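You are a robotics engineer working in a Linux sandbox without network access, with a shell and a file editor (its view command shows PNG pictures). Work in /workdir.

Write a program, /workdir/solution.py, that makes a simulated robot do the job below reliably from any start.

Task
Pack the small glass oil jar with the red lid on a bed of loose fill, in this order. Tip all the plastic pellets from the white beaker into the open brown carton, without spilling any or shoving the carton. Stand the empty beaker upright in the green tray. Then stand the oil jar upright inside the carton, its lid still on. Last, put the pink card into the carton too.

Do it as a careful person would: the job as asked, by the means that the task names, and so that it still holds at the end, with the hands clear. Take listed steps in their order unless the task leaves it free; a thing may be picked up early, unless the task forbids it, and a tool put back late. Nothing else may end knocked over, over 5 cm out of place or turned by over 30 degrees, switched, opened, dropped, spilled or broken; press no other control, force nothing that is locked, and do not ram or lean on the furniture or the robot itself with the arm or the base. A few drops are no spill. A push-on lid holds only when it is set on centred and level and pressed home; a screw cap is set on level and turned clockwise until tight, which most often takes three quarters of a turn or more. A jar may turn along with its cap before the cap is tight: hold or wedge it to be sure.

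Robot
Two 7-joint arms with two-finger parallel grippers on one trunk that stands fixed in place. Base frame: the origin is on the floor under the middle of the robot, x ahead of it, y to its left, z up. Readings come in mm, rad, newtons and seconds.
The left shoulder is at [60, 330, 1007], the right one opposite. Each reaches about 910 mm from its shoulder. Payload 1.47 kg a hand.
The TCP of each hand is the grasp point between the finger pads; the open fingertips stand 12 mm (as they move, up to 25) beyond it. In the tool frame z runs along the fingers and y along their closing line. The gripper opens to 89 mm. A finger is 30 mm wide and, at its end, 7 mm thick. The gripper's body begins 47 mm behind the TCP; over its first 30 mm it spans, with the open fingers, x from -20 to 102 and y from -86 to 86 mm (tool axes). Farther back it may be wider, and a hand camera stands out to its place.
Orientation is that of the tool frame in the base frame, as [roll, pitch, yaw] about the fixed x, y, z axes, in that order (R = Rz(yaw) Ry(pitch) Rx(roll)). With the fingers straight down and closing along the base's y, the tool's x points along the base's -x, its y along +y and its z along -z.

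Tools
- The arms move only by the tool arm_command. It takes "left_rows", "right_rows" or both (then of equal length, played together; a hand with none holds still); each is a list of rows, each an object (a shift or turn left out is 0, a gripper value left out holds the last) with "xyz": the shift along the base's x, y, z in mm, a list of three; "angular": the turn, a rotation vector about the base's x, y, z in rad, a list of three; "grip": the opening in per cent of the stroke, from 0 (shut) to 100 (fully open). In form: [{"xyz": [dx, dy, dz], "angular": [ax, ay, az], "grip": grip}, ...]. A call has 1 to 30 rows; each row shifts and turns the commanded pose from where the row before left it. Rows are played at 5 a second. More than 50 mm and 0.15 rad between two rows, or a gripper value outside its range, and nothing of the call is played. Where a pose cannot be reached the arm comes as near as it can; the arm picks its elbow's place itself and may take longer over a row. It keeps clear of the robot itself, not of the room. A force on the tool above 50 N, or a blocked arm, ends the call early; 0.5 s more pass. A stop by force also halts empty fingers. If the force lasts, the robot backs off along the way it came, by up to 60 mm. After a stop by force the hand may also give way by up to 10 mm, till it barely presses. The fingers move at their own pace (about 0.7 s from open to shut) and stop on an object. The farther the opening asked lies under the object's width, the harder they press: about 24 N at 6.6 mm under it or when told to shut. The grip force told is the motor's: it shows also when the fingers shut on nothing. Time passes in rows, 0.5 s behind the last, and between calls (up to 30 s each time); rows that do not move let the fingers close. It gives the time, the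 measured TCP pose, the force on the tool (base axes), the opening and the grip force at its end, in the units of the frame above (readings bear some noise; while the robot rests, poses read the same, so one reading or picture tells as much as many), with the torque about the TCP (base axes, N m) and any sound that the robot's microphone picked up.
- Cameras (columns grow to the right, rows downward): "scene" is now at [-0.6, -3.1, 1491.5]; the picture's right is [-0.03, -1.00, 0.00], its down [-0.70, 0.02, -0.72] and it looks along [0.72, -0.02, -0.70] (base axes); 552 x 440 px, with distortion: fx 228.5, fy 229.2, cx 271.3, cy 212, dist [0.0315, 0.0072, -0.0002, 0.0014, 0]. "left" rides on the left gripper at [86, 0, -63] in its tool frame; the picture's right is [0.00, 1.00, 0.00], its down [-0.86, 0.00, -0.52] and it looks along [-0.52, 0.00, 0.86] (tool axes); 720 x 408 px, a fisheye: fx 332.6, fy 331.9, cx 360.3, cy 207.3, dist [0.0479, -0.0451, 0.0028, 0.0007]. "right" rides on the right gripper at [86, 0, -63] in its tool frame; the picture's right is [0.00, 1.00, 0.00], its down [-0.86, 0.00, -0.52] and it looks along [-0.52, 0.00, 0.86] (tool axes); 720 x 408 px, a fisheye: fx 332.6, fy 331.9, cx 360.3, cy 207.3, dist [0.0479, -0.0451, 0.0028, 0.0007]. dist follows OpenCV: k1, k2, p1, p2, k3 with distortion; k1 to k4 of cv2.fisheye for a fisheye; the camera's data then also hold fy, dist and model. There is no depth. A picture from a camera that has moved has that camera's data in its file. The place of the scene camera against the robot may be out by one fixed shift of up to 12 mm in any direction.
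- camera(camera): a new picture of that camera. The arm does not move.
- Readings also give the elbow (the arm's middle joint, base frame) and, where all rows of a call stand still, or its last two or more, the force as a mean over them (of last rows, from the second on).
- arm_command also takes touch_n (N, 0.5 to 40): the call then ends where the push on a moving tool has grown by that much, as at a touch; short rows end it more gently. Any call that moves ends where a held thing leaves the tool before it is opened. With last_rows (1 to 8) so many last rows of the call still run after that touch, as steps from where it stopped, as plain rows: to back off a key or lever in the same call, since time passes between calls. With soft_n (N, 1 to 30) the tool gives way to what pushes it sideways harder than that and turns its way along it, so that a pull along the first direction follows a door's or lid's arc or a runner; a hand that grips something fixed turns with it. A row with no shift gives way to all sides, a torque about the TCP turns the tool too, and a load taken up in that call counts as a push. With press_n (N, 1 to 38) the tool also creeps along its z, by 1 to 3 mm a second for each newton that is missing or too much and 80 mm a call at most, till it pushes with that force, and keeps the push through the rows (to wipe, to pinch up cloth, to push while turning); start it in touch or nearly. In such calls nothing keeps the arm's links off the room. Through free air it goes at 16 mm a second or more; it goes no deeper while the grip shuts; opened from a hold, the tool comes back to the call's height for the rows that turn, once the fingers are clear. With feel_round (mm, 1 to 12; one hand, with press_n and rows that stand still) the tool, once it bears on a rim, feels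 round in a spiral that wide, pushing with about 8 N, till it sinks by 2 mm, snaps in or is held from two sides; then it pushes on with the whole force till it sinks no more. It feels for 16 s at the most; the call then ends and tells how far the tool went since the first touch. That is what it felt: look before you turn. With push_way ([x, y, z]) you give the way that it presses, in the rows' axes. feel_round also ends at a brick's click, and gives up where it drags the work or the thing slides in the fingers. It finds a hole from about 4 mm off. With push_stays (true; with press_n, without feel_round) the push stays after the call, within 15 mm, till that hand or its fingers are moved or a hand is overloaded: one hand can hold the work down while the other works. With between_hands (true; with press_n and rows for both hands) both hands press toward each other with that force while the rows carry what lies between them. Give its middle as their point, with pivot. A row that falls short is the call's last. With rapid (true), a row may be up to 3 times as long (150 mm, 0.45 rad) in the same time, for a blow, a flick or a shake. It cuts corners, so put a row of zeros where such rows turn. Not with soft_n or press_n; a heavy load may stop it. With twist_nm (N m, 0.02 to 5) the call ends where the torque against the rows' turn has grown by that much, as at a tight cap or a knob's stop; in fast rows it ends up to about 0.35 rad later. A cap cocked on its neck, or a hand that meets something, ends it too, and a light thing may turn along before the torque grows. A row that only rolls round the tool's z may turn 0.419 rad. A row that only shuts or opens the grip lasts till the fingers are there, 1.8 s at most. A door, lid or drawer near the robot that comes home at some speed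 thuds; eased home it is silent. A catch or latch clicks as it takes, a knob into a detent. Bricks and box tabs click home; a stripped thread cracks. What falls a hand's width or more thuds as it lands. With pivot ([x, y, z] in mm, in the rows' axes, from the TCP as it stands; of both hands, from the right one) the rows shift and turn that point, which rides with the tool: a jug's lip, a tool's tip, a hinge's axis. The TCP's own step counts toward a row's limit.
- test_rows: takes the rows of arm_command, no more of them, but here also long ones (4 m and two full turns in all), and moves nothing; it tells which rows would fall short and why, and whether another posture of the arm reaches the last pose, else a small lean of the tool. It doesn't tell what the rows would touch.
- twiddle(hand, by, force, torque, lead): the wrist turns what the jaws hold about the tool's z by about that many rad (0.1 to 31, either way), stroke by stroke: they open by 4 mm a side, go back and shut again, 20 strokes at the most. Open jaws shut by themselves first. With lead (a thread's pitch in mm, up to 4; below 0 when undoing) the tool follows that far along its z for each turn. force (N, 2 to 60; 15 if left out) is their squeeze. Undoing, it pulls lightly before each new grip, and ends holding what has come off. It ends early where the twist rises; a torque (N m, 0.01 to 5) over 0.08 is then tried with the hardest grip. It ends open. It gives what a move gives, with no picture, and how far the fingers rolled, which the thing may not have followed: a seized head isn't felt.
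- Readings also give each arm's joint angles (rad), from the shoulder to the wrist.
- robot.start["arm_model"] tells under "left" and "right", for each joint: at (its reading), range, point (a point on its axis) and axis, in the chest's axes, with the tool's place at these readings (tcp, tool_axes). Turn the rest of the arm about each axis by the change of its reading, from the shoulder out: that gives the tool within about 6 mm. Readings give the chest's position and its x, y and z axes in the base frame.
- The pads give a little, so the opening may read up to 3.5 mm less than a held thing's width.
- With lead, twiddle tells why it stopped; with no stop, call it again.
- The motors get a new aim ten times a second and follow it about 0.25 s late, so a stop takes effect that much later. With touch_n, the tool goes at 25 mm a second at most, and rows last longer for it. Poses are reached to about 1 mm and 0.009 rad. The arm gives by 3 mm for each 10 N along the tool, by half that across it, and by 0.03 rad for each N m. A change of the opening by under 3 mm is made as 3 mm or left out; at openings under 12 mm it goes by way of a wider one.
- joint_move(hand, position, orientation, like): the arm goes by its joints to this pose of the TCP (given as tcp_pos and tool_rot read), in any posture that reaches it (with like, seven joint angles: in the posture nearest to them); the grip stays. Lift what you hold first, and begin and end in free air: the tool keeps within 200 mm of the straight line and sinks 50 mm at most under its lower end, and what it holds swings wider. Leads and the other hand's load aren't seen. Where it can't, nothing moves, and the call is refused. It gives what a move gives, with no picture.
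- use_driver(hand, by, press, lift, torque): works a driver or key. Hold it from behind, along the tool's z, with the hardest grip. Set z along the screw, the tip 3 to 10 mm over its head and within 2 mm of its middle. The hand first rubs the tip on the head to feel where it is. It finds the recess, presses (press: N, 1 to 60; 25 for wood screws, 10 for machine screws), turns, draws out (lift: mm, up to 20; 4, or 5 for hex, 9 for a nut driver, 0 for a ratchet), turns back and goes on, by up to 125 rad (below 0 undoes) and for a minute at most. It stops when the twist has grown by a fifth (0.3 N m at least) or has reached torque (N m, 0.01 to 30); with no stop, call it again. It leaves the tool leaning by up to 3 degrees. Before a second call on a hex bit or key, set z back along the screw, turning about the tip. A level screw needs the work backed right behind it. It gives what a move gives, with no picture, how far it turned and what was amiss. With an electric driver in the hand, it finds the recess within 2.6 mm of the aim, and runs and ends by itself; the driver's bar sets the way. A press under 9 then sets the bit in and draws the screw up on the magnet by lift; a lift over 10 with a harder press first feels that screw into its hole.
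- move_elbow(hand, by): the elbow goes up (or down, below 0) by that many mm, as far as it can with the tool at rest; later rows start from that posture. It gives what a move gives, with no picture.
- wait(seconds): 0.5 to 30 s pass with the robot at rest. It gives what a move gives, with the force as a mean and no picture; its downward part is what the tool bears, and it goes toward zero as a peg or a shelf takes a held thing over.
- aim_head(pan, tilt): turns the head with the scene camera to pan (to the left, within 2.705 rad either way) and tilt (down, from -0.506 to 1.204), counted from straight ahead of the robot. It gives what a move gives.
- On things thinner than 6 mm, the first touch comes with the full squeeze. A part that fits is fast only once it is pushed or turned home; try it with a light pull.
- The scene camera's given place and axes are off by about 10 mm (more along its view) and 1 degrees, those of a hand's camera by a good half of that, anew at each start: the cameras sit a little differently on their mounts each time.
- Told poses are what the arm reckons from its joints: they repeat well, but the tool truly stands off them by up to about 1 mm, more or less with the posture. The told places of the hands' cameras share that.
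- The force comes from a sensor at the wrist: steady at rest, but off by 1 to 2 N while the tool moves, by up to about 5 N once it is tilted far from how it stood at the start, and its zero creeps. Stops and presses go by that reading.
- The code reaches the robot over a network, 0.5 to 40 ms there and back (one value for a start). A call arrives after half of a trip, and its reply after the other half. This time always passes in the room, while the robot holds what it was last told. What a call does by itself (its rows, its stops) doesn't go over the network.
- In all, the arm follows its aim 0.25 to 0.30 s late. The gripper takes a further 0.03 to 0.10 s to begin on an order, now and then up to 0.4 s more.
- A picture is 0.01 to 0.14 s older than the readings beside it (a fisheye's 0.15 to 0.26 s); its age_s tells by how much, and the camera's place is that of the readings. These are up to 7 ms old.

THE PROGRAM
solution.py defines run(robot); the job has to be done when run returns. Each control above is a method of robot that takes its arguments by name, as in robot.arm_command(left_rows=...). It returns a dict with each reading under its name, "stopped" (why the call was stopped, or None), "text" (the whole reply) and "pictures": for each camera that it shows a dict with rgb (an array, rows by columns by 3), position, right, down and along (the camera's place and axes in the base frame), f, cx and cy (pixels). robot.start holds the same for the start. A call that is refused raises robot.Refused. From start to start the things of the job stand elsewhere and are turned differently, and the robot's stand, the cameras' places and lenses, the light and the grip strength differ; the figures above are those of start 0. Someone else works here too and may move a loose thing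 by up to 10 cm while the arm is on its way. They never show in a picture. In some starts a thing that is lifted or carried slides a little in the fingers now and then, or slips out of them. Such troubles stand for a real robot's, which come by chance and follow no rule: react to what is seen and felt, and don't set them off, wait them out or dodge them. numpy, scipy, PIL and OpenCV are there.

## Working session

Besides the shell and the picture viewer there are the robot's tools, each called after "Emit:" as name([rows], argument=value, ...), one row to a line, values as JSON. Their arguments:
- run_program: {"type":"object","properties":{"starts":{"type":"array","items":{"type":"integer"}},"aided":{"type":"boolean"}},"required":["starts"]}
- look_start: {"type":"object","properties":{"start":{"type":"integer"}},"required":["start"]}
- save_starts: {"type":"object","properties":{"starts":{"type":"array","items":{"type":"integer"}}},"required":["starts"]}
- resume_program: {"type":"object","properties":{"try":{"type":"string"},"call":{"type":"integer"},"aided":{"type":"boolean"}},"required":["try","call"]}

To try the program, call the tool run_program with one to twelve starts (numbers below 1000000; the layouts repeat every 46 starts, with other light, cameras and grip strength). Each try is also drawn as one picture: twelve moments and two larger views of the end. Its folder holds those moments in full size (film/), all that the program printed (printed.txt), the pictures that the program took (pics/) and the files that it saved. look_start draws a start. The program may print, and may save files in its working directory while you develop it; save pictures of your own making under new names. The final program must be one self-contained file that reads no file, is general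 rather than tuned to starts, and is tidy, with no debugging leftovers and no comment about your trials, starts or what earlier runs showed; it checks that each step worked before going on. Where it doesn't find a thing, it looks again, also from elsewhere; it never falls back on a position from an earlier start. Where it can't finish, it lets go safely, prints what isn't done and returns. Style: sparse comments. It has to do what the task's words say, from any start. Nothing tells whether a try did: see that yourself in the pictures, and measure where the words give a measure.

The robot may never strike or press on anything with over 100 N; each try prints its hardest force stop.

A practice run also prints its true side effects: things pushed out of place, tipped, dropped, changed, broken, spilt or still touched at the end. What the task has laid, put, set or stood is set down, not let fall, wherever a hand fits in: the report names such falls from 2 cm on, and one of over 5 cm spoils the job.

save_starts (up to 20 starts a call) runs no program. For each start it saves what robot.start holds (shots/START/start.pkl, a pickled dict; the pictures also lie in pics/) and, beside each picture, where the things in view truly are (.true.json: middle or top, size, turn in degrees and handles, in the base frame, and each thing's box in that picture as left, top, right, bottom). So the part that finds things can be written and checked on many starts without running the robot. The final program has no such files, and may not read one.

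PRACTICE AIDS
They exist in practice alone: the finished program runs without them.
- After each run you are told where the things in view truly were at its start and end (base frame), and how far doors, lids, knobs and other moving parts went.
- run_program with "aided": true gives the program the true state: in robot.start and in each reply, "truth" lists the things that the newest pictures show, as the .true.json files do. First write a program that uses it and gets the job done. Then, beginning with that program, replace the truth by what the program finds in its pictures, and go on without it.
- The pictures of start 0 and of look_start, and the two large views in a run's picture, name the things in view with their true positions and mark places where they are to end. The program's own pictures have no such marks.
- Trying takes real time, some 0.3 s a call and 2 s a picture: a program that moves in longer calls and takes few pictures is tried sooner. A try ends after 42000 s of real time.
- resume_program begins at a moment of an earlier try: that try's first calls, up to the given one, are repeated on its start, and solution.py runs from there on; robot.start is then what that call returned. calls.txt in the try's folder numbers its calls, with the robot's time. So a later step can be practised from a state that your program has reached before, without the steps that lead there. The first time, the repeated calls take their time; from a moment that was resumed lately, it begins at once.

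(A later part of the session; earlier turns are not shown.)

View /workdir/dev/o.png

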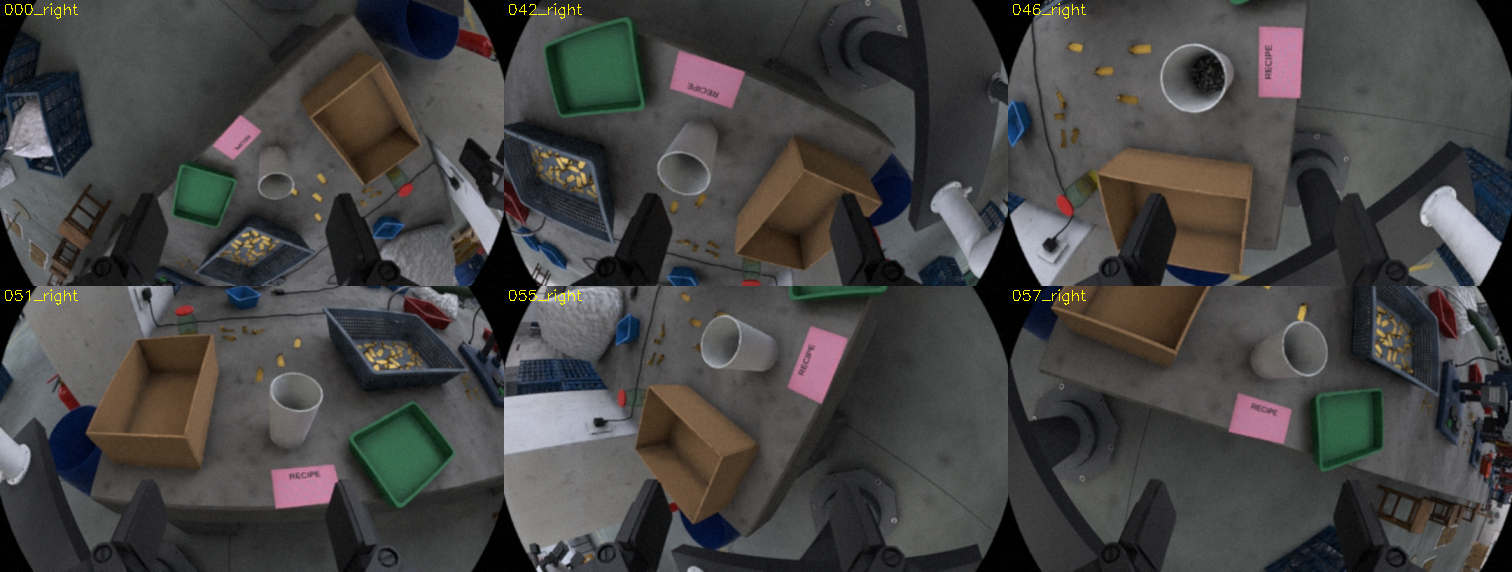

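```bash
cd /workdir; ls; ls dev dev/src; cat dev/build.sh; cat dev/src/a_head.py dev/src/b_vision.py
```

```text
dev
pics
runs
shots
solution.py
start0
dev:
base.py
build.sh
cam.py
kin.py
lay.py
lib.py
m0.png
m1.png
m2.png
m3.png
mont.py
o.png
src
t1.py
t10.py
t2.py
t3.py
t4.py
t5.py
t6.py
t7.py
t8.py
t9.py
v.py
x1.py

dev/src:
a_head.py
b_vision.py
c_plan.py
d_body.py
#!/bin/bash
cd /workdir/dev; cat src/[a-y]_*.py > lib.py
if [ -n "$1" ]; then cat lib.py "$@" > ../solution.py; else cp lib.py ../solution.py; fi
"""Pour the pellets into the carton, stand the beaker in the tray, pack the jar and the card."""
from dataclasses import dataclass

import cv2
import numpy as np
from scipy.ndimage import gaussian_filter1d
from scipy.optimize import least_squares
from scipy.spatial.transform import Rotation

# Sizes of the bench and the things, in mm.
BENCH_Z = 720.0
CARTON = np.array([280.0, 200.0, 120.0])
TRAY = np.array([240.0, 170.0, 35.0])
CARD = np.array([127.0, 76.0, 1.5])
FLOOR = 4.0
BEAKER_R, BEAKER_H, RIM_R = 44.0, 130.0, 42.7
JAR_R, JAR_H, LID_R, LID_H = 28.0, 133.0, 25.5, 8.0

UP = np.array([0.0, 0.0, 1.0])
DEG = np.pi / 180


class Trouble(Exception):
    """A step did not go as planned."""


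def heading(yaw):
    yaw = np.asarray(yaw, float)
    return np.stack([np.cos(yaw), np.sin(yaw), 0 * yaw], -1)


def turn(vector):
    return Rotation.from_rotvec(vector).as_matrix()


def turn_between(first, second):
    return Rotation.from_matrix(second @ np.swapaxes(first, -1, -2)).as_rotvec()


def level(point, z):
    point = np.array(point, float)
    point[..., 2] = z
    return point


def norm(vector):
    return np.linalg.norm(vector, axis=-1)


def wrap(angle, period=2 * np.pi):
    return (angle + period / 2) % period - period / 2


@dataclass
class Place:
    """Where a thing stands: the middle of its foot and the heading of its long side."""
    pos: np.ndarray
    yaw: float = 0.0

    def local(self, points):
        return (points - self.pos) @ turn(UP * self.yaw)

    def world(self, points):
        return np.asarray(points, float) @ turn(UP * self.yaw).T + self.pos


# ---------------------------------------------------------------- seeing

class View:
    """One picture with its camera's geometry and white-balanced colours."""

    def __init__(self, picture, white=None):
        self.rgb = picture["rgb"]
        self.fisheye = picture["model"] == "fisheye"
        self.dist = np.array(picture["dist"], float)
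        self.K = np.array([[picture["f"], 0, picture["cx"]], [0, picture["fy"], picture["cy"]], [0, 0, 1]])
        self.told_pos = np.array(picture["position"], float)
        axes = np.stack([picture["right"], picture["down"], picture["along"]], 1)
        self.told_axes = Rotation.from_matrix(axes).as_matrix()
        self.mount(np.zeros(6))
        smooth = cv2.GaussianBlur(self.rgb.astype(np.float32), (0, 0), 0.9) + 3
        self.white = np.median(smooth[smooth.min(2) > 25], 0) if white is None else white
        log = np.log(smooth / self.white)
        self.red, self.blue = log[..., 0] - log[..., 1], log[..., 2] - log[..., 1]
        self.light = np.log((smooth / self.white).mean(2))

    def mount(self, error):
        """Apply the camera's mounting error: a shift and a turn in its own axes."""
        self.pos = self.told_pos + self.told_axes @ error[:3]
        self.axes = self.told_axes @ turn(error[3:])

    def pixels(self, points):
        x, y, z = np.moveaxis((points - self.pos) @ self.axes, -1, 0)
        k = self.dist
        if self.fisheye:
            off = np.hypot(x, y) + 1e-9
            angle = np.arctan2(off, z)
            gain = angle * np.polyval([k[3], k[2], k[1], k[0], 1], angle ** 2) / off
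            u, v, seen = x * gain, y * gain, angle < 1.03
        else:
            a, b = x / np.maximum(z, 1), y / np.maximum(z, 1)
            rr = a * a + b * b
            gain = np.polyval([k[4], k[1], k[0], 1], rr)
            u = a * gain + 2 * k[2] * a * b + k[3] * (rr + 2 * a * a)
            v = b * gain + 2 * k[3] * a * b + k[2] * (rr + 2 * b * b)
            seen = z > 1
        uv = np.stack([u * self.K[0, 0] + self.K[0, 2], v * self.K[1, 1] + self.K[1, 2]], -1)
        return np.where(seen[..., None], uv, -1e3)

    def own_rays(self, uv):
        undistort = cv2.fisheye.undistortPoints if self.fisheye else cv2.undistortPoints
        flat = undistort(np.asarray(uv, float).reshape(-1, 1, 2), self.K, self.dist).reshape(-1, 2)
        rays = np.c_[flat, np.ones(len(flat))]
        return rays / norm(rays)[:, None]

    def on_plane(self, uv, z):
        rays = self.own_rays(uv) @ self.axes.T
        return self.pos + rays * (z - self.pos[2]) / np.minimum(rays[:, 2:], -0.02)

    def read(self, image, uv):
        """Values of an image at pixel places; NaN outside it."""
        uv = uv.astype(np.float32)
        return cv2.remap(image.astype(np.float32), uv[..., 0], uv[..., 1], cv2.INTER_LINEAR,
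                         borderMode=cv2.BORDER_CONSTANT, borderValue=np.nan)

    def sample(self, image, points):
        return self.read(image, self.pixels(points))

    def grain(self, point):
        """The size of a pixel at that point, in mm."""
        return norm(point - self.pos) / self.K[0, 0]

    def mask(self, colour):
        red, blue = self.red, self.blue
        if colour == "pink":
            found = (red > 0.2) & (red < 0.65) & (blue > 0.1) & (blue > 0.25 * red) & (blue < red + 0.02)
        elif colour == "green":
            found = (red < -0.3) & (blue < -0.12) & (blue > red)
        elif colour == "red":
            found = (red > 0.62) & (abs(blue) < 0.28)
        else:
            found = (red > 0.1) & (red < 0.55) & (blue < -0.16) & (blue > -0.3 - 1.2 * red)
        found = cv2.morphologyEx(found.astype(np.uint8), cv2.MORPH_OPEN, np.ones((3, 3)))
        return cv2.morphologyEx(found, cv2.MORPH_CLOSE, np.ones((3, 3)))


def features(view):
    """Landmarks of a hand camera's picture, clear of the lens's rim and the fingers."""
    grey = cv2.cvtColor(view.rgb, cv2.COLOR_RGB2GRAY)
    grey = cv2.convertScaleAbs(cv2.GaussianBlur(grey, (0, 0), 0.7), alpha=110 / view.white[1])
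    rows, columns = np.indices(grey.shape) - view.K[1::-1, 2, None, None]
    free = (np.hypot(rows, columns) < 325) & ~((rows > 50) & (abs(abs(columns) - 170) < 85))
    points, looks = cv2.SIFT_create(2500, contrastThreshold=0.012).detectAndCompute(grey, free.astype(np.uint8))
    return view.own_rays([point.pt for point in points]) if points else None, looks


def calibrate(views):
    """A hand camera's mounting error, from how landmarks shift between its pictures; None if too few agree."""
    marks = [features(view) for view in views]
    pairs = []
    for i in range(len(views)):
        for j in range(i):
            if marks[i][0] is not None and marks[j][0] is not None:
                matches = cv2.BFMatcher().knnMatch(marks[i][1], marks[j][1], k=2)
                sure = [m[0] for m in matches if len(m) == 2 and m[0].distance < 0.8 * m[1].distance]
                pairs.append((views[i], views[j], marks[i][0][[m.queryIdx for m in sure]],
                              marks[j][0][[m.trainIdx for m in sure]]))

    def misses(error):
        for view in views:
            view.mount(error)
        found = [[]]
        for first, second, first_rays, second_rays in pairs:
            a, b, base = first_rays @ first.axes.T, second_rays @ second.axes.T, second.pos - first.pos
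            spread = np.hypot(norm(np.cross(base, a)), norm(np.cross(base, b))) + 1e-6
            found.append(np.cross(a, b) @ base / spread * first.K[0, 0])
        return np.concatenate(found)

    usual = np.array([5, 5, 5, 0.012, 0.012, 0.012])
    error = np.zeros(6)
    for gate, scale in ((15, 2.0), (3, 0.7), (1.5, 0.5)):
        kept = abs(misses(error)) < gate
        error = least_squares(lambda u: np.r_[misses(u)[kept], u / usual], error, x_scale=usual, loss="cauchy",
                              f_scale=scale).x
    return error if np.sum(abs(misses(error)) < 0.8) > 60 else None


def grid(place, xs, ys):
    x, y = np.meshgrid(xs, ys, indexing="ij")
    return place.world(np.stack([x, y, 0 * x], -1))


def slab(length, width, z, cut=0.0):
    """The corners of a level rectangle, cut off by so much."""
    corners = [(length / 2 - a, width / 2 - b) for a, b in ((cut, 0), (0, cut))][:1 + (cut > 0)]
    return np.array([(i * x, j * y, z) for x, y in corners for i in (-1, 1) for j in (-1, 1)])


def circle(radius, count, z=0.0):
    return heading(np.arange(count) * 2 * np.pi / count) * radius + UP * z


SOLIDS = {
    "carton": ("brown", np.vstack([slab(*CARTON[:2], 0), slab(*CARTON)])),
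    "tray": ("green", np.vstack([slab(*(TRAY[:2] - 22), 0, 8), slab(*TRAY, 10)])),
    "card": ("pink", slab(*CARD)),
    "jar": ("red", np.vstack([circle(LID_R, 16, JAR_H - LID_H), circle(LID_R, 16, JAR_H)])),
}


def outline(view, points, z):
    """The outline that these points show to the camera, cast on a level plane."""
    cast = view.pos + (points - view.pos) * ((z - view.pos[2]) / (points[:, 2:] - view.pos[2]))
    return cast[cv2.convexHull(cast[:, :2].astype(np.float32), returnPoints=False).ravel(), :2]


def outside(polygon, points):
    edges = np.roll(polygon, -1, 0) - polygon
    normals = edges[:, ::-1] * (1, -1) / norm(edges)[:, None]
    return (points @ normals.T - (polygon * normals).sum(1)).max(1)


def find_solid(view, name, allowed, foot=BENCH_Z, least=0.6):
    """Fit a thing's outline to the patches of its colour; None unless enough of the outline shows."""
    colour, shape = SOLIDS[name]
    z = foot + shape[:, 2].mean()
    contours, _ = cv2.findContours(view.mask(colour), cv2.RETR_EXTERNAL, cv2.CHAIN_APPROX_NONE)
    best, best_share = None, least
    for contour in sorted(contours, key=len, reverse=True)[:12]:
        edge = view.on_plane(contour[::1 + len(contour) // 400, 0], z)
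        middle = level(edge.mean(0), foot)
        if len(edge) < 15 or not allowed(middle):
            continue
        expected = cv2.contourArea(outline(view, shape + middle, z).astype(np.float32))
        if not 0.35 < cv2.contourArea(edge[:, :2].astype(np.float32)) / expected < 1.5:
            continue
        grain = view.grain(edge) * np.sqrt(norm(edge - view.pos) / (view.pos[2] - z))

        def misfit(u):
            off = outside(outline(view, Place(level(u, foot), u[2]).world(shape), z), edge[:, :2]) / grain + 0.5
            return np.where(off > 0, off / np.sqrt(1 + abs(off) / 4), off / np.sqrt(1 + off ** 2 / 3))

        yaws = [0.0] if name == "jar" else np.arange(6) * 30 * DEG
        fits = [least_squares(misfit, level(middle, yaw), x_scale=(1, 1, 0.01), max_nfev=40) for yaw in yaws]
        u = min(fits, key=lambda fit: fit.cost).x
        place = Place(level(u, foot), wrap(u[2], np.pi))
        polygon = outline(view, place.world(shape), z)
        closed = np.vstack([polygon, polygon[:1]])
        run = np.r_[0, np.cumsum(norm(np.diff(closed, axis=0)))]
        marks = np.stack([np.interp(np.linspace(0, run[-1], 100), run, c) for c in closed.T], 1)
        gaps = norm(marks[:, None] - edge[None, :, :2])
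        share = np.mean((gaps < 2 * grain + 0.015 * np.ptp(shape[:, 0])).any(1))
        if share > best_share and allowed(place.pos):
            best, best_share = place, share
    return best


def find_rim(view, middle, span, allowed):
    """Search a level square about that point for the beaker's bright rim."""
    grain = view.grain(middle)
    step = max(1.0, 0.6 * grain)
    gap = max(4.0, 2.4 * grain)
    pad = int((RIM_R + gap) / step) + 2
    count = int(span / step)
    ticks = np.arange(-count - pad, count + pad + 1) * step
    points = grid(Place(middle), ticks, ticks)
    light = view.sample(view.light, points)

    def shifted(offset):
        i, j = np.rint(offset[:2] / step).astype(int) + pad
        return light[i:i + 2 * count + 1, j:j + 2 * count + 1]

    score = 0
    for way in circle(1, 40):
        ridge = shifted(way * RIM_R) - np.maximum(shifted(way * (RIM_R - gap)), shifted(way * (RIM_R + gap)))
        score = score + np.nan_to_num(np.clip(ridge, -0.06, 0.1)) / 40
    points = points[pad:-pad, pad:-pad]
    score = np.where(allowed(points), score, -1)
    return points.reshape(-1, 3)[score.argmax()], score.max()


def fit_rim(view, middle, reach=5.0):
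    """Refine the middle of a level rim in all three directions; None if too little of it shows."""
    ways = circle(1, 90)
    for span in (reach, 2.5, 2.0):
        ring = middle + RIM_R * ways
        uv = view.pixels(ring)
        along = view.pixels(ring + np.cross(UP, ways) * 0.5) - uv
        normal = along[:, ::-1] * (1, -1) / (norm(along)[:, None] + 1e-9)
        scale = max(1.0, 1.0 / view.grain(middle))
        ticks = np.arange(-(span + 4) * scale, (span + 4) * scale + 0.01, 0.5)
        lines = view.read(view.light, uv[:, None] + normal[:, None] * ticks[:, None])
        lines = gaussian_filter1d(lines, scale, axis=1)
        gap = int(6 * scale)
        ridge = np.nan_to_num(lines[:, gap:-gap] - np.maximum(lines[:, :-2 * gap], lines[:, 2 * gap:]), nan=-1)
        good = ridge.max(1) > 0.03
        if good.mean() < 0.45:
            return None
        seen = (uv + normal * ticks[gap + ridge.argmax(1), None])[good]

        def misfit(u):
            off = ((view.pixels(u + RIM_R * ways[good]) - seen) * normal[good]).sum(1) / scale
            return np.r_[off, (u[2] - middle[2]) / 10]

        fit = least_squares(misfit, middle, loss="cauchy", f_scale=0.6)
        middle = fit.x
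    return middle if np.sum(abs(fit.fun) < 1) > 0.5 * len(ways) else None


def find_edge(view, line, along, across, tilts):
    """The straight fall from the bench's bright top to its side, near a line with the top on its left."""
    best = (-1.0, line)
    for tilt in tilts:
        trial = Place(line.pos, line.yaw + tilt)
        light = view.sample(view.light, grid(trial, along, across))
        plain = view.sample(np.hypot(view.red, view.blue), grid(trial, along, across)) < 0.16
        gap = max(1, int(round(1.5 * view.grain(line.pos) / (across[1] - across[0]))))
        rise = np.where(plain[:, 2 * gap:] & plain[:, :-2 * gap], light[:, 2 * gap:] - light[:, :-2 * gap], 0)
        score = np.tanh(np.nan_to_num(rise) / 0.2).mean(0) * np.sqrt(np.nan_to_num(np.exp(light)).mean(0)[2 * gap:])
        if score.max() > best[0]:
            best = (score.max(), Place(trial.world([0, across[gap + score.argmax()], 0]), trial.yaw))
    return best


def find_bench(view):
    """The bench's near corner; its x runs along the front edge and its y along the pillar's side."""
    ahead = Place(np.array([500.0, -150.0, BENCH_Z]), -45 * DEG)
    front_score, front = find_edge(view, ahead, np.arange(-250, 450, 6), np.arange(-200, 200, 2),
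                                   np.arange(-15, 15.1, 0.5) * DEG)
    side = Place(front.world([-320, 0, 0]), front.yaw - np.pi / 2)
    side_score, side = find_edge(view, side, np.arange(-300, -10, 4), np.arange(-200, 200, 2), [0])
    return Place(side.pos, front.yaw) if min(front_score, side_score) > 0.15 else None
```

```bash
cd /workdir; cat dev/src/c_plan.py dev/src/d_body.py; cat dev/x1.py; cat dev/cam.py; cat dev/v.py
```

```text
# ---------------------------------------------------------------- planning

@dataclass
class Key:
    """A pose of the tool on a path, and what may come close on the way to it."""
    pos: np.ndarray
    rot: np.ndarray
    width: float = 89.0
    load: np.ndarray = None
    skip: tuple = ()
    touching: bool = False


@dataclass
class Route:
    keys: list
    cost: float = 0.0


def tool(yaw, pitch, roll=0.0):
    """A tool heading so, pitched down so; at roll 0 the camera is on top and the jaws close level."""
    flat = np.array([[0.0, 0, 1], [0, -1, 0], [1, 0, 0]])
    return turn(UP * yaw) @ turn([0, pitch, 0]) @ flat @ turn(UP * roll)


def tip_length(width):
    """How far the fingertips stand beyond the TCP at this opening."""
    return np.sqrt(55 ** 2 - (width / 2 - 8.6) ** 2) - 30


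def hand_balls(width, touching):
    """Balls (x, y, z, radius) that cover the hand, in its own axes."""
    half, tip = width / 2, tip_length(width)
    pairs = [(0, half + 12, tip - 41, 16), (0, half + 26, tip - 61, 16), (0, half / 2 + 30, -74, 19),
             (0, 19, -73, 25), (0, 14, -102, 40)]
    if not touching:
        pairs += [(x, half + 4, tip - back, 7) for x in (-8, 8) for back in (6, 20)]
    singles = [(84, 0, -68, 23), (70, 0, -100, 14), (56, 0, -128, 14), (0, 0, -137, 45), (0, 0, -177, 44),
               (0, 0, -217, 46), (0, 0, -257, 48)]
    return np.array([(x, side * y, z, r) for x, y, z, r in pairs for side in (-1, 1)] + singles, float)


def box(place, size, hollow=False):
    """The distance from an upright box that stands at this place, or from its walls alone."""
    def distance(points):
        local = place.local(points)
        over = abs(local[..., :2]) - np.asarray(size[:2]) / 2
        flat = norm(np.maximum(over, 0)) + np.minimum(over.max(-1), 0)
        return prism(abs(flat + 3) - 3 if hollow else flat, local[..., 2] - size[2])
    return distance


def post(foot, radius, height):
    return lambda points: prism(norm(points[..., :2] - foot[:2]) - radius, points[..., 2] - foot[2] - height)


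def cloud(balls):
    return lambda points: np.min([norm(points - ball[:3]) - ball[3] for ball in balls], 0)


def prism(flat, above):
    return np.hypot(np.maximum(flat, 0), np.maximum(above, 0)) + np.minimum(np.maximum(flat, above), 0)


class Arm:
    """The kinematics of one arm, worked for many postures at once."""

    def __init__(self, start, hand):
        model = start["arm_model"][hand]
        chest, origin = np.array(start["chest axes"]).T, np.array(start["chest position"])
        self.at = np.array(model["at"])
        self.low, self.high = np.array(model["range"]).T
        self.points = np.array(model["point"]) @ chest.T + origin
        self.axes = np.array(model["axis"]) @ chest.T
        self.axes /= norm(self.axes)[:, None]
        self.cross = np.cross(np.eye(3), self.axes[:, None])
        self.tcp = chest @ model["tcp"] + origin
        self.rot = Rotation.from_matrix(chest @ np.array(model["tool_axes"]).T).as_matrix()
        self.outward = np.sign((self.points[4] - self.points[3]) @ self.axes[4])

    def links(self, q):
        rot, shift = np.tile(np.eye(3), (len(q), 1, 1)), np.zeros((len(q), 3))
        points, axes = [], []
        for point, axis, cross, angle in zip(self.points, self.axes, self.cross, (q - self.at).T[..., None, None]):
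            points.append(rot @ point + shift)
            axes.append(rot @ axis)
            rot = rot @ (np.eye(3) + np.sin(angle) * cross + (1 - np.cos(angle)) * (cross @ cross))
            shift = points[-1] - rot @ point
        return rot @ self.tcp + shift, rot @ self.rot, np.stack(points, 1), np.stack(axes, 1)

    def solve(self, q, pos, rot, rounds):
        """Go to the poses by the least joint motion, as the arm does; also tells which were reached."""
        for left in range(rounds, -1, -1):
            now_pos, now_rot, points, axes = self.links(q)
            error = np.c_[(pos - now_pos) / 300, turn_between(now_rot, rot)]
            if not left:
                return q, norm(error) < 0.004
            rates = np.concatenate([np.cross(axes, now_pos[:, None] - points) / 300, axes], 2)
            damping = (1e-4 + 0.02 * norm(error) ** 2)[:, None, None] * np.eye(6)
            step = (rates @ np.linalg.solve(rates.swapaxes(1, 2) @ rates + damping, error[..., None]))[..., 0]
            q = np.clip(q + step / np.maximum(1, norm(step) / 0.8)[:, None], self.low, self.high)

    def balls(self, q, key):
        pos, rot, points, axes = self.links(q)
        own = hand_balls(key.width, key.touching)
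        own = own if key.load is None else np.vstack([own, key.load])
        wrist, back, side = points[:, 5], -self.outward * axes[:, 4], axes[:, 5]
        arm = [(wrist - 12 * side, 52), (wrist + 55 * side, 48), (wrist + 55 * side + 70 * back, 45), (points[:, 3], 105)]
        arm += [(wrist + length * back, 55) for length in (140, 210, 280)]
        centres = np.concatenate([pos[:, None] + own[:, :3] @ rot.swapaxes(1, 2), np.stack([c for c, _ in arm], 1)], 1)
        return centres, np.r_[own[:, 3], [radius for _, radius in arm]]

    def clearance(self, q, key, room):
        centres, radii = self.balls(q, key)
        return np.min([(distance(centres) - radii).min(1) for name, distance in room.items() if name not in key.skip], 0)

    def strain(self, q, key, room):
        """How near postures come to the joints' limits, a stretched elbow and the room; 1 is too near."""
        margin = np.minimum(q - self.low, self.high - q).min(1)
        return np.stack([(0.5 - margin) / 0.33, (0.9 - q[:, 3]) / 0.38, (28 - self.clearance(q, key, room)) / 26], 1)

    def trace(self, q, routes, room):
        """Follow each posture's route; gives the end postures and the costs, infinite where it fails."""
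        q, worst, alive = q.copy(), np.zeros((len(q), 4)), np.ones(len(q), bool)
        for index, key in enumerate(routes[0].keys):
            pos, rot, _, _ = self.links(q)
            shift = np.array([route.keys[index].pos for route in routes]) - pos
            spin = turn_between(rot, np.array([route.keys[index].rot for route in routes]))
            length = np.maximum(norm(shift) / 30, norm(spin) / 0.15)
            count = np.maximum(1, np.ceil(length))
            for step in range(1, int(count.max()) + 1):
                now = alive & (count >= step)
                if now.any():
                    part = (step / count[now])[:, None]
                    new, reached = self.solve(q[now], pos[now] + shift[now] * part, turn(spin[now] * part) @ rot[now], 2)
                    rush = (abs(new - q[now]).max(1) - 0.2) / 0.25
                    worst[now] = np.maximum(worst[now], np.c_[self.strain(new, key, room), rush])
                    q[now] = new
                    alive[now] = reached & (worst[now].max(1) < 1)
        return q, np.where(alive, worst ** 2 @ (1, 1, 3, 1) + [route.cost for route in routes], np.inf)

    def plan(self, stages, room, now, free, rng):
        """Choose one route of each stage, and if free, the posture in which to begin the first."""
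        first = stages[0]
        if free:
            tries = max(12, 1800 // len(first))
            routes = [route for route in first for _ in range(tries)]
            seeds = rng.uniform((-2.2, -1.5, -2.4, 0.8, -2.6, -1.2, -2.6), (2.6, 1.5, 2.4, 2.7, 2.6, 2.4, 2.6),
                                (len(routes), 7))
            seeds[::tries] = now
            starts, reached = self.solve(seeds, np.array([route.keys[0].pos for route in routes]),
                                         np.array([route.keys[0].rot for route in routes]), 16)
            spent = np.where(reached, 0.04 * abs(starts - now).max(1) + 0.02 * norm(starts - now), np.inf)
            beam = [(cost, q, q, [route]) for cost, q, route in zip(spent, starts, routes) if cost < np.inf]
        else:
            beam = [(0.0, now, now, [route]) for route in first]
        for index in range(len(stages)):
            if index:
                beam = [(cost, start, q, done + [route]) for cost, start, q, done in beam for route in stages[index]]
            if not beam:
                return None
            ends, costs = self.trace(np.array([b[2] for b in beam]), [b[3][-1] for b in beam], room)
            ranked = sorted(((b[0] + cost, b[1], q, b[3]) for b, q, cost in zip(beam, ends, costs) if cost < np.inf),
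                            key=lambda b: b[0])
            beam = []
            for entry in ranked:
                if len(beam) < 60 and all(norm(entry[2] - kept[2]) > 0.35 for kept in beam):
                    beam.append(entry)
        return beam[0] if beam else None

    def swing(self, start, goal, key, room, rng):
        """Postures to pass, joint by joint, from one posture to another through free air; None if none is found."""
        part = np.linspace(0, 1, 24)[:, None]
        least = min(25, self.clearance(np.array([start, goal]), key, room).min() - 3)
        for spread in (0.0, 0.3, 0.6, 1.0, 1.4):
            noise = rng.normal(0, spread, (250 if spread else 1, 1, 7)) + rng.normal(0, spread / 3, (250 if spread else 1, 2, 7))
            vias = np.clip(start + (goal - start) * [[0.3], [0.7]] + noise, self.low + 0.3, self.high - 0.3)
            if not spread:
                vias = (start + (goal - start) * [[0.3], [0.7]])[None]
            ends = np.concatenate([np.tile(start, (len(vias), 1, 1)), vias, np.tile(goal, (len(vias), 1, 1))], 1)
            paths = (ends[:, :-1, None] + np.diff(ends, axis=1)[:, :, None] * part).reshape(len(vias), -1, 7)
            gaps = self.clearance(paths.reshape(-1, 7), key, room).reshape(len(vias), -1)
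            lengths = np.where(gaps.min(1) > least, norm(np.diff(ends, axis=1)).sum(1), np.inf)
            if lengths.min() < np.inf:
                best = lengths.argmin()
                return [goal] if not spread else list(ends[best, 1:])
        return None


# ---------------------------------------------------------------- moving

OTHER = {"left": "right", "right": "left"}


class Body:
    """The robot's arms and cameras, and what is known of the room."""

    def __init__(self, robot):
        self.robot = robot
        self.state = dict(robot.start)
        self.rng = np.random.default_rng(1)
        self.arms = {hand: Arm(robot.start, hand) for hand in OTHER}
        self.aims = {hand: self.pose(hand) for hand in OTHER}
        self.white = {name: View(picture).white for name, picture in robot.start["pictures"].items()}
        self.mounts = {name: np.zeros(6) for name in self.white}
        self.held = dict.fromkeys(OTHER)
        self.bench = None
        self.things = {}

    def call(self, control, **arguments):
        try:
            reply = getattr(self.robot, control)(**arguments)
        except self.robot.Refused as refusal:
            raise Trouble(f"{control} was refused: {refusal}")
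        self.state.update(reply)
        return reply

    def pose(self, hand):
        rot = Rotation.from_euler("xyz", self.state[hand + "_tool_rot"]).as_matrix()
        return np.array(self.state[hand + "_tcp_pos"]), rot

    def posture(self, hand):
        return np.array(self.state[hand + "_joint angles"])

    def width(self, hand):
        return self.state[hand + "_gripper_width"]

    def look(self, camera):
        view = View(self.call("camera", camera=camera)["pictures"][camera], self.white[camera])
        view.mount(self.mounts[camera])
        return view

    def room(self, hand):
        """Everything that this arm must keep off, by name."""
        bench = self.bench
        room = {
            "bench": box(Place(level(bench.world([1500, 600, 0]), 0), bench.yaw), (3000, 1200, BENCH_Z)),
            "pillar": box(Place(level(bench.world([-315, 850, 0]), 0), bench.yaw), (600, 600, 3000)),
            "plug": box(Place(bench.world([5, 625, 0]), bench.yaw), (55, 45, 165)),
            "plate": box(Place(np.zeros(3)), (330, 960, 742)),
            "mast": post(np.array([-40.0, 0, 0]), 70, 1600),
            "shoulder": post(level(self.arms[hand].points[0], 0), 62, 1010),
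        }
        other = OTHER[hand]
        centres, radii = self.arms[other].balls(self.posture(other)[None], Key(*self.pose(other)))
        room["other arm"] = cloud(np.c_[centres[0], radii + 35][radii >= 23])
        for name, place in self.things.items():
            if name == "carton" or name == "tray":
                room[name] = box(place, CARTON if name == "carton" else TRAY, hollow=True)
            elif name != "card" and name not in self.held.values():
                room[name] = post(place.pos, *((BEAKER_R, BEAKER_H) if name == "beaker" else (JAR_R, JAR_H)))
        if not self.things:
            room["unseen"] = box(Place(bench.world([500, 300, 0]), bench.yaw), (1100, 700, 160))
        return room

    def plan(self, hand, stages, free=False):
        """Plan the stages and give the chosen routes; if free, also go to where the first begins."""
        stages = [routes for routes in stages]
        best = all(stages) and self.arms[hand].plan(stages, self.room(hand), self.posture(hand), free, self.rng)
        if not best:
            raise Trouble(f"the {hand} arm finds no clear way")
        if free:
            self.transfer(hand, best[1], best[3][0].keys[0])
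        return best[3]

    def transfer(self, hand, goal, key):
        arm = self.arms[hand]
        key = Key(key.pos, key.rot, max(key.width, self.width(hand)), key.load)
        stops = arm.swing(self.posture(hand), goal, key, self.room(hand), self.rng)
        if stops is None:
            raise Trouble(f"the {hand} arm finds no way through free air")
        for stop in stops:
            start = self.posture(hand)
            for count in range(1, 8):
                postures = np.linspace(start, stop, 8 * count + 1)
                pos, rot, _, _ = arm.links(postures)
                chords = np.stack([np.interp(np.arange(len(pos)), np.arange(0, len(pos), 8), c[::8]) for c in pos.T], 1)
                if norm(pos - chords).max() < 60 and (chords - pos)[:, 2].max() < 30:
                    break
            for index in range(8, len(pos), 8):
                reply = self.call("joint_move", hand=hand, position=pos[index].tolist(), like=postures[index].tolist(),
                                  orientation=Rotation.from_matrix(rot[index]).as_euler("xyz").tolist())
                self.aims[hand] = pos[index], rot[index]
                if reply["stopped"] or abs(self.posture(hand) - postures[index]).max() > 0.5:
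                    self.aims[hand] = self.pose(hand)
                    raise Trouble(f"the {hand} arm did not reach its posture: {reply['stopped']}")

    def move(self, hand, keys, step=32.0, swivel=0.12, **options):
        """Go straight from key to key. Gives whether a touch that was asked for ended the move."""
        pos, rot = self.aims[hand]
        steps = []
        for key in keys:
            change = np.r_[key.pos - pos, turn_between(rot, key.rot)]
            count = int(np.ceil(max(norm(change[:3]) / step, norm(change[3:]) / swivel, 1)))
            steps += [change / count] * count
            pos, rot = key.pos, key.rot
        if step > 12:
            steps = [steps[0] / 3, steps[0] * 2 / 3] + steps[1:]
            steps = steps[:-1] + [steps[-1] * 2 / 3, steps[-1] / 3]
        rows = [{"xyz": change[:3].tolist(), "angular": change[3:].tolist()} for change in steps]
        for first in range(0, len(rows), 30):
            stopped = self.call("arm_command", **{hand + "_rows": rows[first:first + 30]}, **options)["stopped"]
            if stopped:
                self.aims[hand] = self.pose(hand)
                if "touch_n" in options and "as much as was asked" in stopped:
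                    return True
                raise Trouble(stopped)
        now_pos, now_rot = self.pose(hand)
        astray = norm(now_pos - pos) > 6 or norm(turn_between(now_rot, rot)) > 0.06
        self.aims[hand] = (now_pos, now_rot) if astray else (pos, rot)
        if astray and "press_n" not in options:
            raise Trouble(f"the {hand} hand fell short")
        return False

    def shift(self, hand, by, **options):
        pos, rot = self.aims[hand]
        return self.move(hand, [Key(pos + by, rot)], **options)

    def grip(self, hand, width):
        """Drive the jaws toward this opening and give the opening that results."""
        self.call("arm_command", **{hand + "_rows": [{"grip": min(100.0, width / 0.888)}, {}]})
        return self.width(hand)


import pickle
def run(robot):
    b=Body(robot);np.set_printoptions(precision=2,suppress=True,linewidth=200)
    b.bench=find_bench(View(robot.start['pictures']['scene']))
    P={'left':[((400,300,1080),110,90,0),((420,260,1060),30,75,0),((360,280,1020),-10,30,0),((400,330,1090),-20,50,60),((330,300,1100),-10,60,-50)],
       'right':[((500,-190,1070),-110,90,0),((560,-130,1060),-40,80,0),((430,-220,1020),45,25,0),((450,-250,1050),35,50,60),((430,-150,1050),20,55,-50)]}
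    for h in ('left','right'):
        for pos,y,p,r in P[h]:
            k=Key(np.array(pos,float),tool(y*DEG,p*DEG,r*DEG))
            try:
                t=b.state['t'];b.plan(h,[[Route([k])]],free=True)
                print(h,round(b.state['t']-t,1),b.posture(h),b.pose(h)[0]-k.pos)
                b.look(h)
            except Trouble as e: print(e)
        if h=='left':
            for d in ([20,0,0],[0,20,0],[0,0,20],[-20,-20,-20],[1,0,0],[0,1,0],[0,1,0]):
                b.shift(h,np.array(d,float));print(b.pose(h)[0]-b.aims[h][0])
            for w in (60,30,10,89): print(w,b.grip(h,w))
    b.look('scene')
import numpy as np,cv2,json,pickle
def proj(p,P):
    P=np.asarray(P,float); d=P-np.asarray(p['position'])
    x=d@np.asarray(p['right']);y=d@np.asarray(p['down']);z=d@np.asarray(p['along'])
    k=p['dist']
    if p['model']=='fisheye':
        r=np.hypot(x,y)+1e-9;t=np.arctan2(r,z);t2=t*t
        s=t*(1+t2*(k[0]+t2*(k[1]+t2*(k[2]+t2*k[3]))))/r
        u,v=x*s,y*s
        bad=t>1.35
    else:
        bad=z<1
        z=np.maximum(z,1);a,b=x/z,y/z;r2=a*a+b*b;g=1+r2*(k[0]+r2*(k[1]+r2*k[4]))
        u=a*g+2*k[2]*a*b+k[3]*(r2+2*a*a);v=b*g+k[2]*(r2+2*b*b)+2*k[3]*a*b
    uv=np.stack([p['cx']+p['f']*u,p['cy']+p['fy']*v],-1)
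    uv[bad]=-1e4
    return uv
def top(p,z,x0=200,x1=1100,y0=-650,y1=650,s=2.0):
    X,Y=np.meshgrid(np.arange(x1,x0,-s),np.arange(y1,y0,-s),indexing='ij')
    uv=proj(p,np.stack([X,Y,X*0+z],-1)).astype(np.float32)
    return cv2.remap(p['rgb'],uv[...,0],uv[...,1],cv2.INTER_LINEAR)
def load(path):
    p=json.load(open(path[:-4]+'.json')); p['rgb']=cv2.imread(path)[:,:,::-1].copy()
    for k in('position','right','down','along','dist'):p[k]=np.array(p[k],float)
    return p
def start(s): return pickle.load(open(f'/workdir/shots/{s}/start.pkl','rb'))
def truth(s):
    T={}
    for c in ('scene','left','right'):
        for t in json.load(open(f'/workdir/shots/{s}/pics/000_{c}.true.json'))['things']: T.setdefault(t['name'],t)
    return T
def grid(ims,cols):
    ims=list(ims)
    while len(ims)%cols: ims.append(ims[0]*0)
    return np.vstack([np.hstack(ims[i:i+cols]) for i in range(0,len(ims),cols)])
def ray(p,uv):
    uv=np.asarray(uv,float).reshape(-1,1,2);K=np.array([[p['f'],0,p['cx']],[0,p['fy'],p['cy']],[0,0,1]])
    n=(cv2.fisheye.undistortPoints(uv,K,np.array(p['dist'])) if p['model']=='fisheye' else cv2.undistortPoints(uv,K,np.array(p['dist']))).reshape(-1,2)
    return n[:,:1]*p['right']+n[:,1:]*p['down']+p['along']
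def hit(p,uv,z):
    d=ray(p,uv);return p['position']+d*((z-p['position'][2])/d[:,2:])
import sys,cv2,numpy as np
from cam import grid
cols=int(sys.argv[1]); sc=float(sys.argv[2])
ims=[cv2.imread(f) for f in sys.argv[3:]]
H=max(i.shape[0] for i in ims);W=max(i.shape[1] for i in ims)
out=[]
for f,i in zip(sys.argv[3:],ims):
    o=np.zeros((H,W,3),np.uint8);o[:i.shape[0],:i.shape[1]]=i
    o=cv2.resize(o,None,fx=sc,fy=sc,interpolation=cv2.INTER_AREA if sc<1 else cv2.INTER_CUBIC)
    cv2.putText(o,f.split('/')[-1][:-4],(3,14),0,.5,(0,255,255),1);out.append(o)
cv2.imwrite('/workdir/dev/o.png',grid(out,cols))
```

View /workdir/start0/pics/000_scene.png

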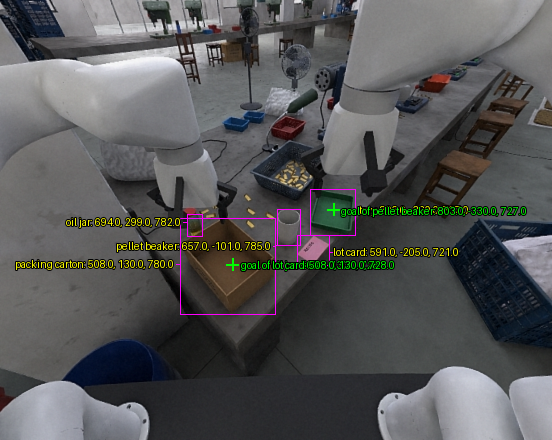

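```bash
cd /workdir; ls runs; ls runs/009_start0 runs/009_start0/pics; cat runs/009_start0/printed.txt; cat runs/009_start0/calls.txt | head -50; cat dev/t9.py; cat dev/t7.py; cat shots/0/pics/000_scene.true.json | head -c 3500
```

```text
004_start0
005_start0
006_start0
007_start0
008_start0
009_start0
009_start11
009_start17
009_start4
runs/009_start0:
calls.txt
film
film.png
pics
printed.txt
solution.py

runs/009_start0/pics:
000_left.json
000_left.png
000_right.json
000_right.png
000_scene.json
000_scene.png
006_left.json
006_left.png
011_left.json
011_left.png
017_left.json
017_left.png
021_left.json
021_left.png
023_left.json
023_left.png
042_right.json
042_right.png
046_right.json
046_right.png
051_right.json
051_right.png
055_right.json
055_right.png
057_right.json
057_right.png
058_scene.json
058_scene.png
left 8.1 [ 1.29  1.45 -2.42  2.02  0.98  2.23  0.93] [-0.3  0.2  0.6]
left 5.1 [ 2.44  0.8  -2.41  2.32  0.4   1.24  0.35] [-0.1 -0.2 -0.5]
left 7.2 [ 0.37 -1.03  0.11  2.85  2.6  -0.35 -2.42] [-0.4 -0.1  0.1]
left 3.7 [-0.54 -1.02  0.24  2.66  0.76  1.02 -2.02] [-0.1  0.  -0.3]
left 3.4 [-0.55 -1.26  0.28  2.62  0.56  1.32  0.28] [ 0.4 -0.5  0. ]
[-0.4 -0.4 -0.1]
[0.2 0.2 0.2]
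[-0.1  0.  -0.1]
[-0.2 -0.2  0.3]
[-0.4 -0.2  0.3]
[-0.1 -0.1  0.3]
[-0.2  0.   0. ]
60 60.9
30 32.8
10 14.1
89 88.4
right 6.6 [ 1.33  1.33 -2.21  1.69  1.2   2.15  1.37] [-0.2 -0.2 -0.1]
right 4.5 [ 1.6   0.68 -1.59  1.61  0.56  1.42  0.7 ] [-0.5  1.7 -0.3]
right 5.2 [ 0.9  -0.67 -1.2   2.69 -1.95 -0.42  0.92] [-0.2  0.4 -0.2]
right 3.0 [ 1.   -1.03 -0.81  2.64 -0.71  0.7   1.1 ] [-0.8 -0.2  0.3]
right 2.1 [ 1.56 -1.03 -0.79  2.53 -1.13  1.09  0.06] [0.3 0.4 0. ]
1 2.8 s joint_move
2 4.2 s joint_move
3 6.6 s joint_move
4 8.1 s joint_move
5 8.1 s camera
6 10.5 s joint_move
7 11.9 s joint_move
8 13.2 s joint_move
9 13.2 s camera
10 15.5 s joint_move
11 16.8 s joint_move
12 18.6 s joint_move
13 20.4 s joint_move
14 20.4 s camera
15 22.3 s joint_move
16 24.1 s joint_move
17 24.1 s camera
18 27.5 s joint_move
19 27.5 s camera
20 28.7 s arm_command
21 29.8 s arm_command
22 30.9 s arm_command
23 32.2 s arm_command
24 33.4 s arm_command
25 34.5 s arm_command
26 35.6 s arm_command
27 36.9 s arm_command
28 38.1 s arm_command
29 39.2 s arm_command
30 40.7 s arm_command
31 43.0 s joint_move
32 45.2 s joint_move
33 47.3 s joint_move
34 47.3 s camera
35 49.6 s joint_move
36 50.6 s joint_move
37 51.8 s joint_move
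38 51.8 s camera
39 53.7 s joint_move
40 55.3 s joint_move
41 57.0 s joint_move
42 57.0 s camera
43 58.7 s joint_move
44 60.0 s joint_move
45 60.0 s camera
46 62.1 s joint_move
47 62.2 s camera
48 62.2 s camera
from lib import *;import cam,glob,time,itertools
np.set_printoptions(precision=1,suppress=True,linewidth=200)
N={'carton':'packing carton','tray':'tray','card':'lot card','jar':'oil jar','beaker':'pellet beaker'}
for s in (0,4,11,17):
    T=cam.truth(s)
    for h in ('left','right'):
        fs=sorted(glob.glob(f'../runs/009_start{s}/pics/*{h}.png'))
        w=View(cam.load(fs[0])).white;V=[View(cam.load(f),w) for f in fs]
        for sub in ([0,1,2,3,4,5],[0,1,2,3],[0,2,3,4],[0,4,5],[0,3,4,5]):
            t=time.time();e=calibrate([V[i] for i in sub])
            print(s,h,sub,None if e is None else (e[:3],e[3:]*1000),round(time.time()-t,1))
            if len(sub)==6:e0=e
        for v in V: v.mount(e0)
        for n in (('carton','jar') if h=='left' else ('card','tray','beaker')):
            o=[]
            for v in V:
                c=np.array(T[N[n]]['centre'])
                if n=='beaker':
                    f=fit_rim(v,level(c,850));o.append(None if f is None else f-level(c,850))
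                else:
                    f=find_solid(v,n,lambda p:norm((p-c)[:2])<150);o.append(None if f is None else (f.pos-c)[:2])
            print('    ',n,*o)
from lib import *;import cam,time,sys
np.set_printoptions(precision=1,suppress=True,linewidth=200)
N={'carton':'packing carton','tray':'tray','card':'lot card','jar':'oil jar','beaker':'pellet beaker'}
E={};t0=time.time()
for s in range(52):
    d=cam.start(s);T=cam.truth(s)
    V={c:View(p) for c,p in d['pictures'].items()}
    b=find_bench(V['scene'])
    if b is None: print(s,'no bench');continue
    def allowed(p):
        l=b.local(p);return (l[...,0]>0)&(l[...,0]<1100)&(l[...,1]>-30)&(l[...,1]<750)
    out=f'{s} bench {b.pos[:2]} {b.yaw/DEG:.1f} |'
    for n in N:
        out+=' '+n+' '+str(b.local(np.array(T[N[n]]['centre']))[:2].round().astype(int))
        for c,v in V.items():
            if n=='beaker':
                m,sc=find_rim(v,b.world([450,250,BEAKER_H]),420,allowed)
                e=norm((m-T[N[n]]['centre'])[:2]);E.setdefault(('rimscore',c,e<30),[]).append(sc)
                f=fit_rim(v,m);pl=None if f is None else Place(f)
                if f is not None: E.setdefault(('rimz',c,e<30),[]).append(f[2])
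            else: pl=find_solid(v,n,allowed)
            if pl is None: E.setdefault((n,c,'miss'),[]).append(s);continue
            E.setdefault((n,c,'e'),[]).append(norm((pl.pos-T[N[n]]['centre'])[:2]))
            if n in('carton','tray','card'):E.setdefault((n,c,'yaw'),[]).append(abs(wrap(pl.yaw-T[N[n]]['yaw']*DEG,np.pi))/DEG)
    print(out)
for k,v in sorted(E.items(),key=str):
    print(k,len(v),v if k[2]=='miss' else np.round(np.percentile(v,[0,10,50,90,100]),3).tolist())
print(time.time()-t0)
{"time_s": 0.0, "things": [{"name": "pellet beaker", "centre": [657.0, -101.0, 785.0], "size": [90.0, 88.0, 130.0], "yaw": 110.0, "tilt": 0, "foot_top_z": [720.0, 850.0], "box": [277, 209, 300, 245]}, {"name": "packing carton", "centre": [508.0, 130.0, 780.0], "size": [280.0, 200.0, 120.0], "yaw": -138.0, "tilt": 0, "foot_top_z": [720.0, 840.0], "box": [180, 218, 275, 314]}, {"name": "tray", "centre": [803.0, -330.0, 737.0], "size": [240.0, 170.0, 35.0], "yaw": 161.0, "tilt": 0, "foot_top_z": [720.0, 755.0], "box": [310, 189, 355, 235]}, {"name": "oil jar", "centre": [694.0, 299.0, 782.0], "size": [56.0, 55.0, 125.0], "yaw": 63.0, "tilt": 0, "foot_top_z": [720.0, 845.0], "box": [187, 214, 202, 236]}, {"name": "lot card", "centre": [591.0, -205.0, 721.0], "size": [127.0, 76.0, 2.0], "yaw": -41.0, "tilt": 0, "foot_top_z": [720.0, 722.0], "box": [297, 235, 329, 265]}]}
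```

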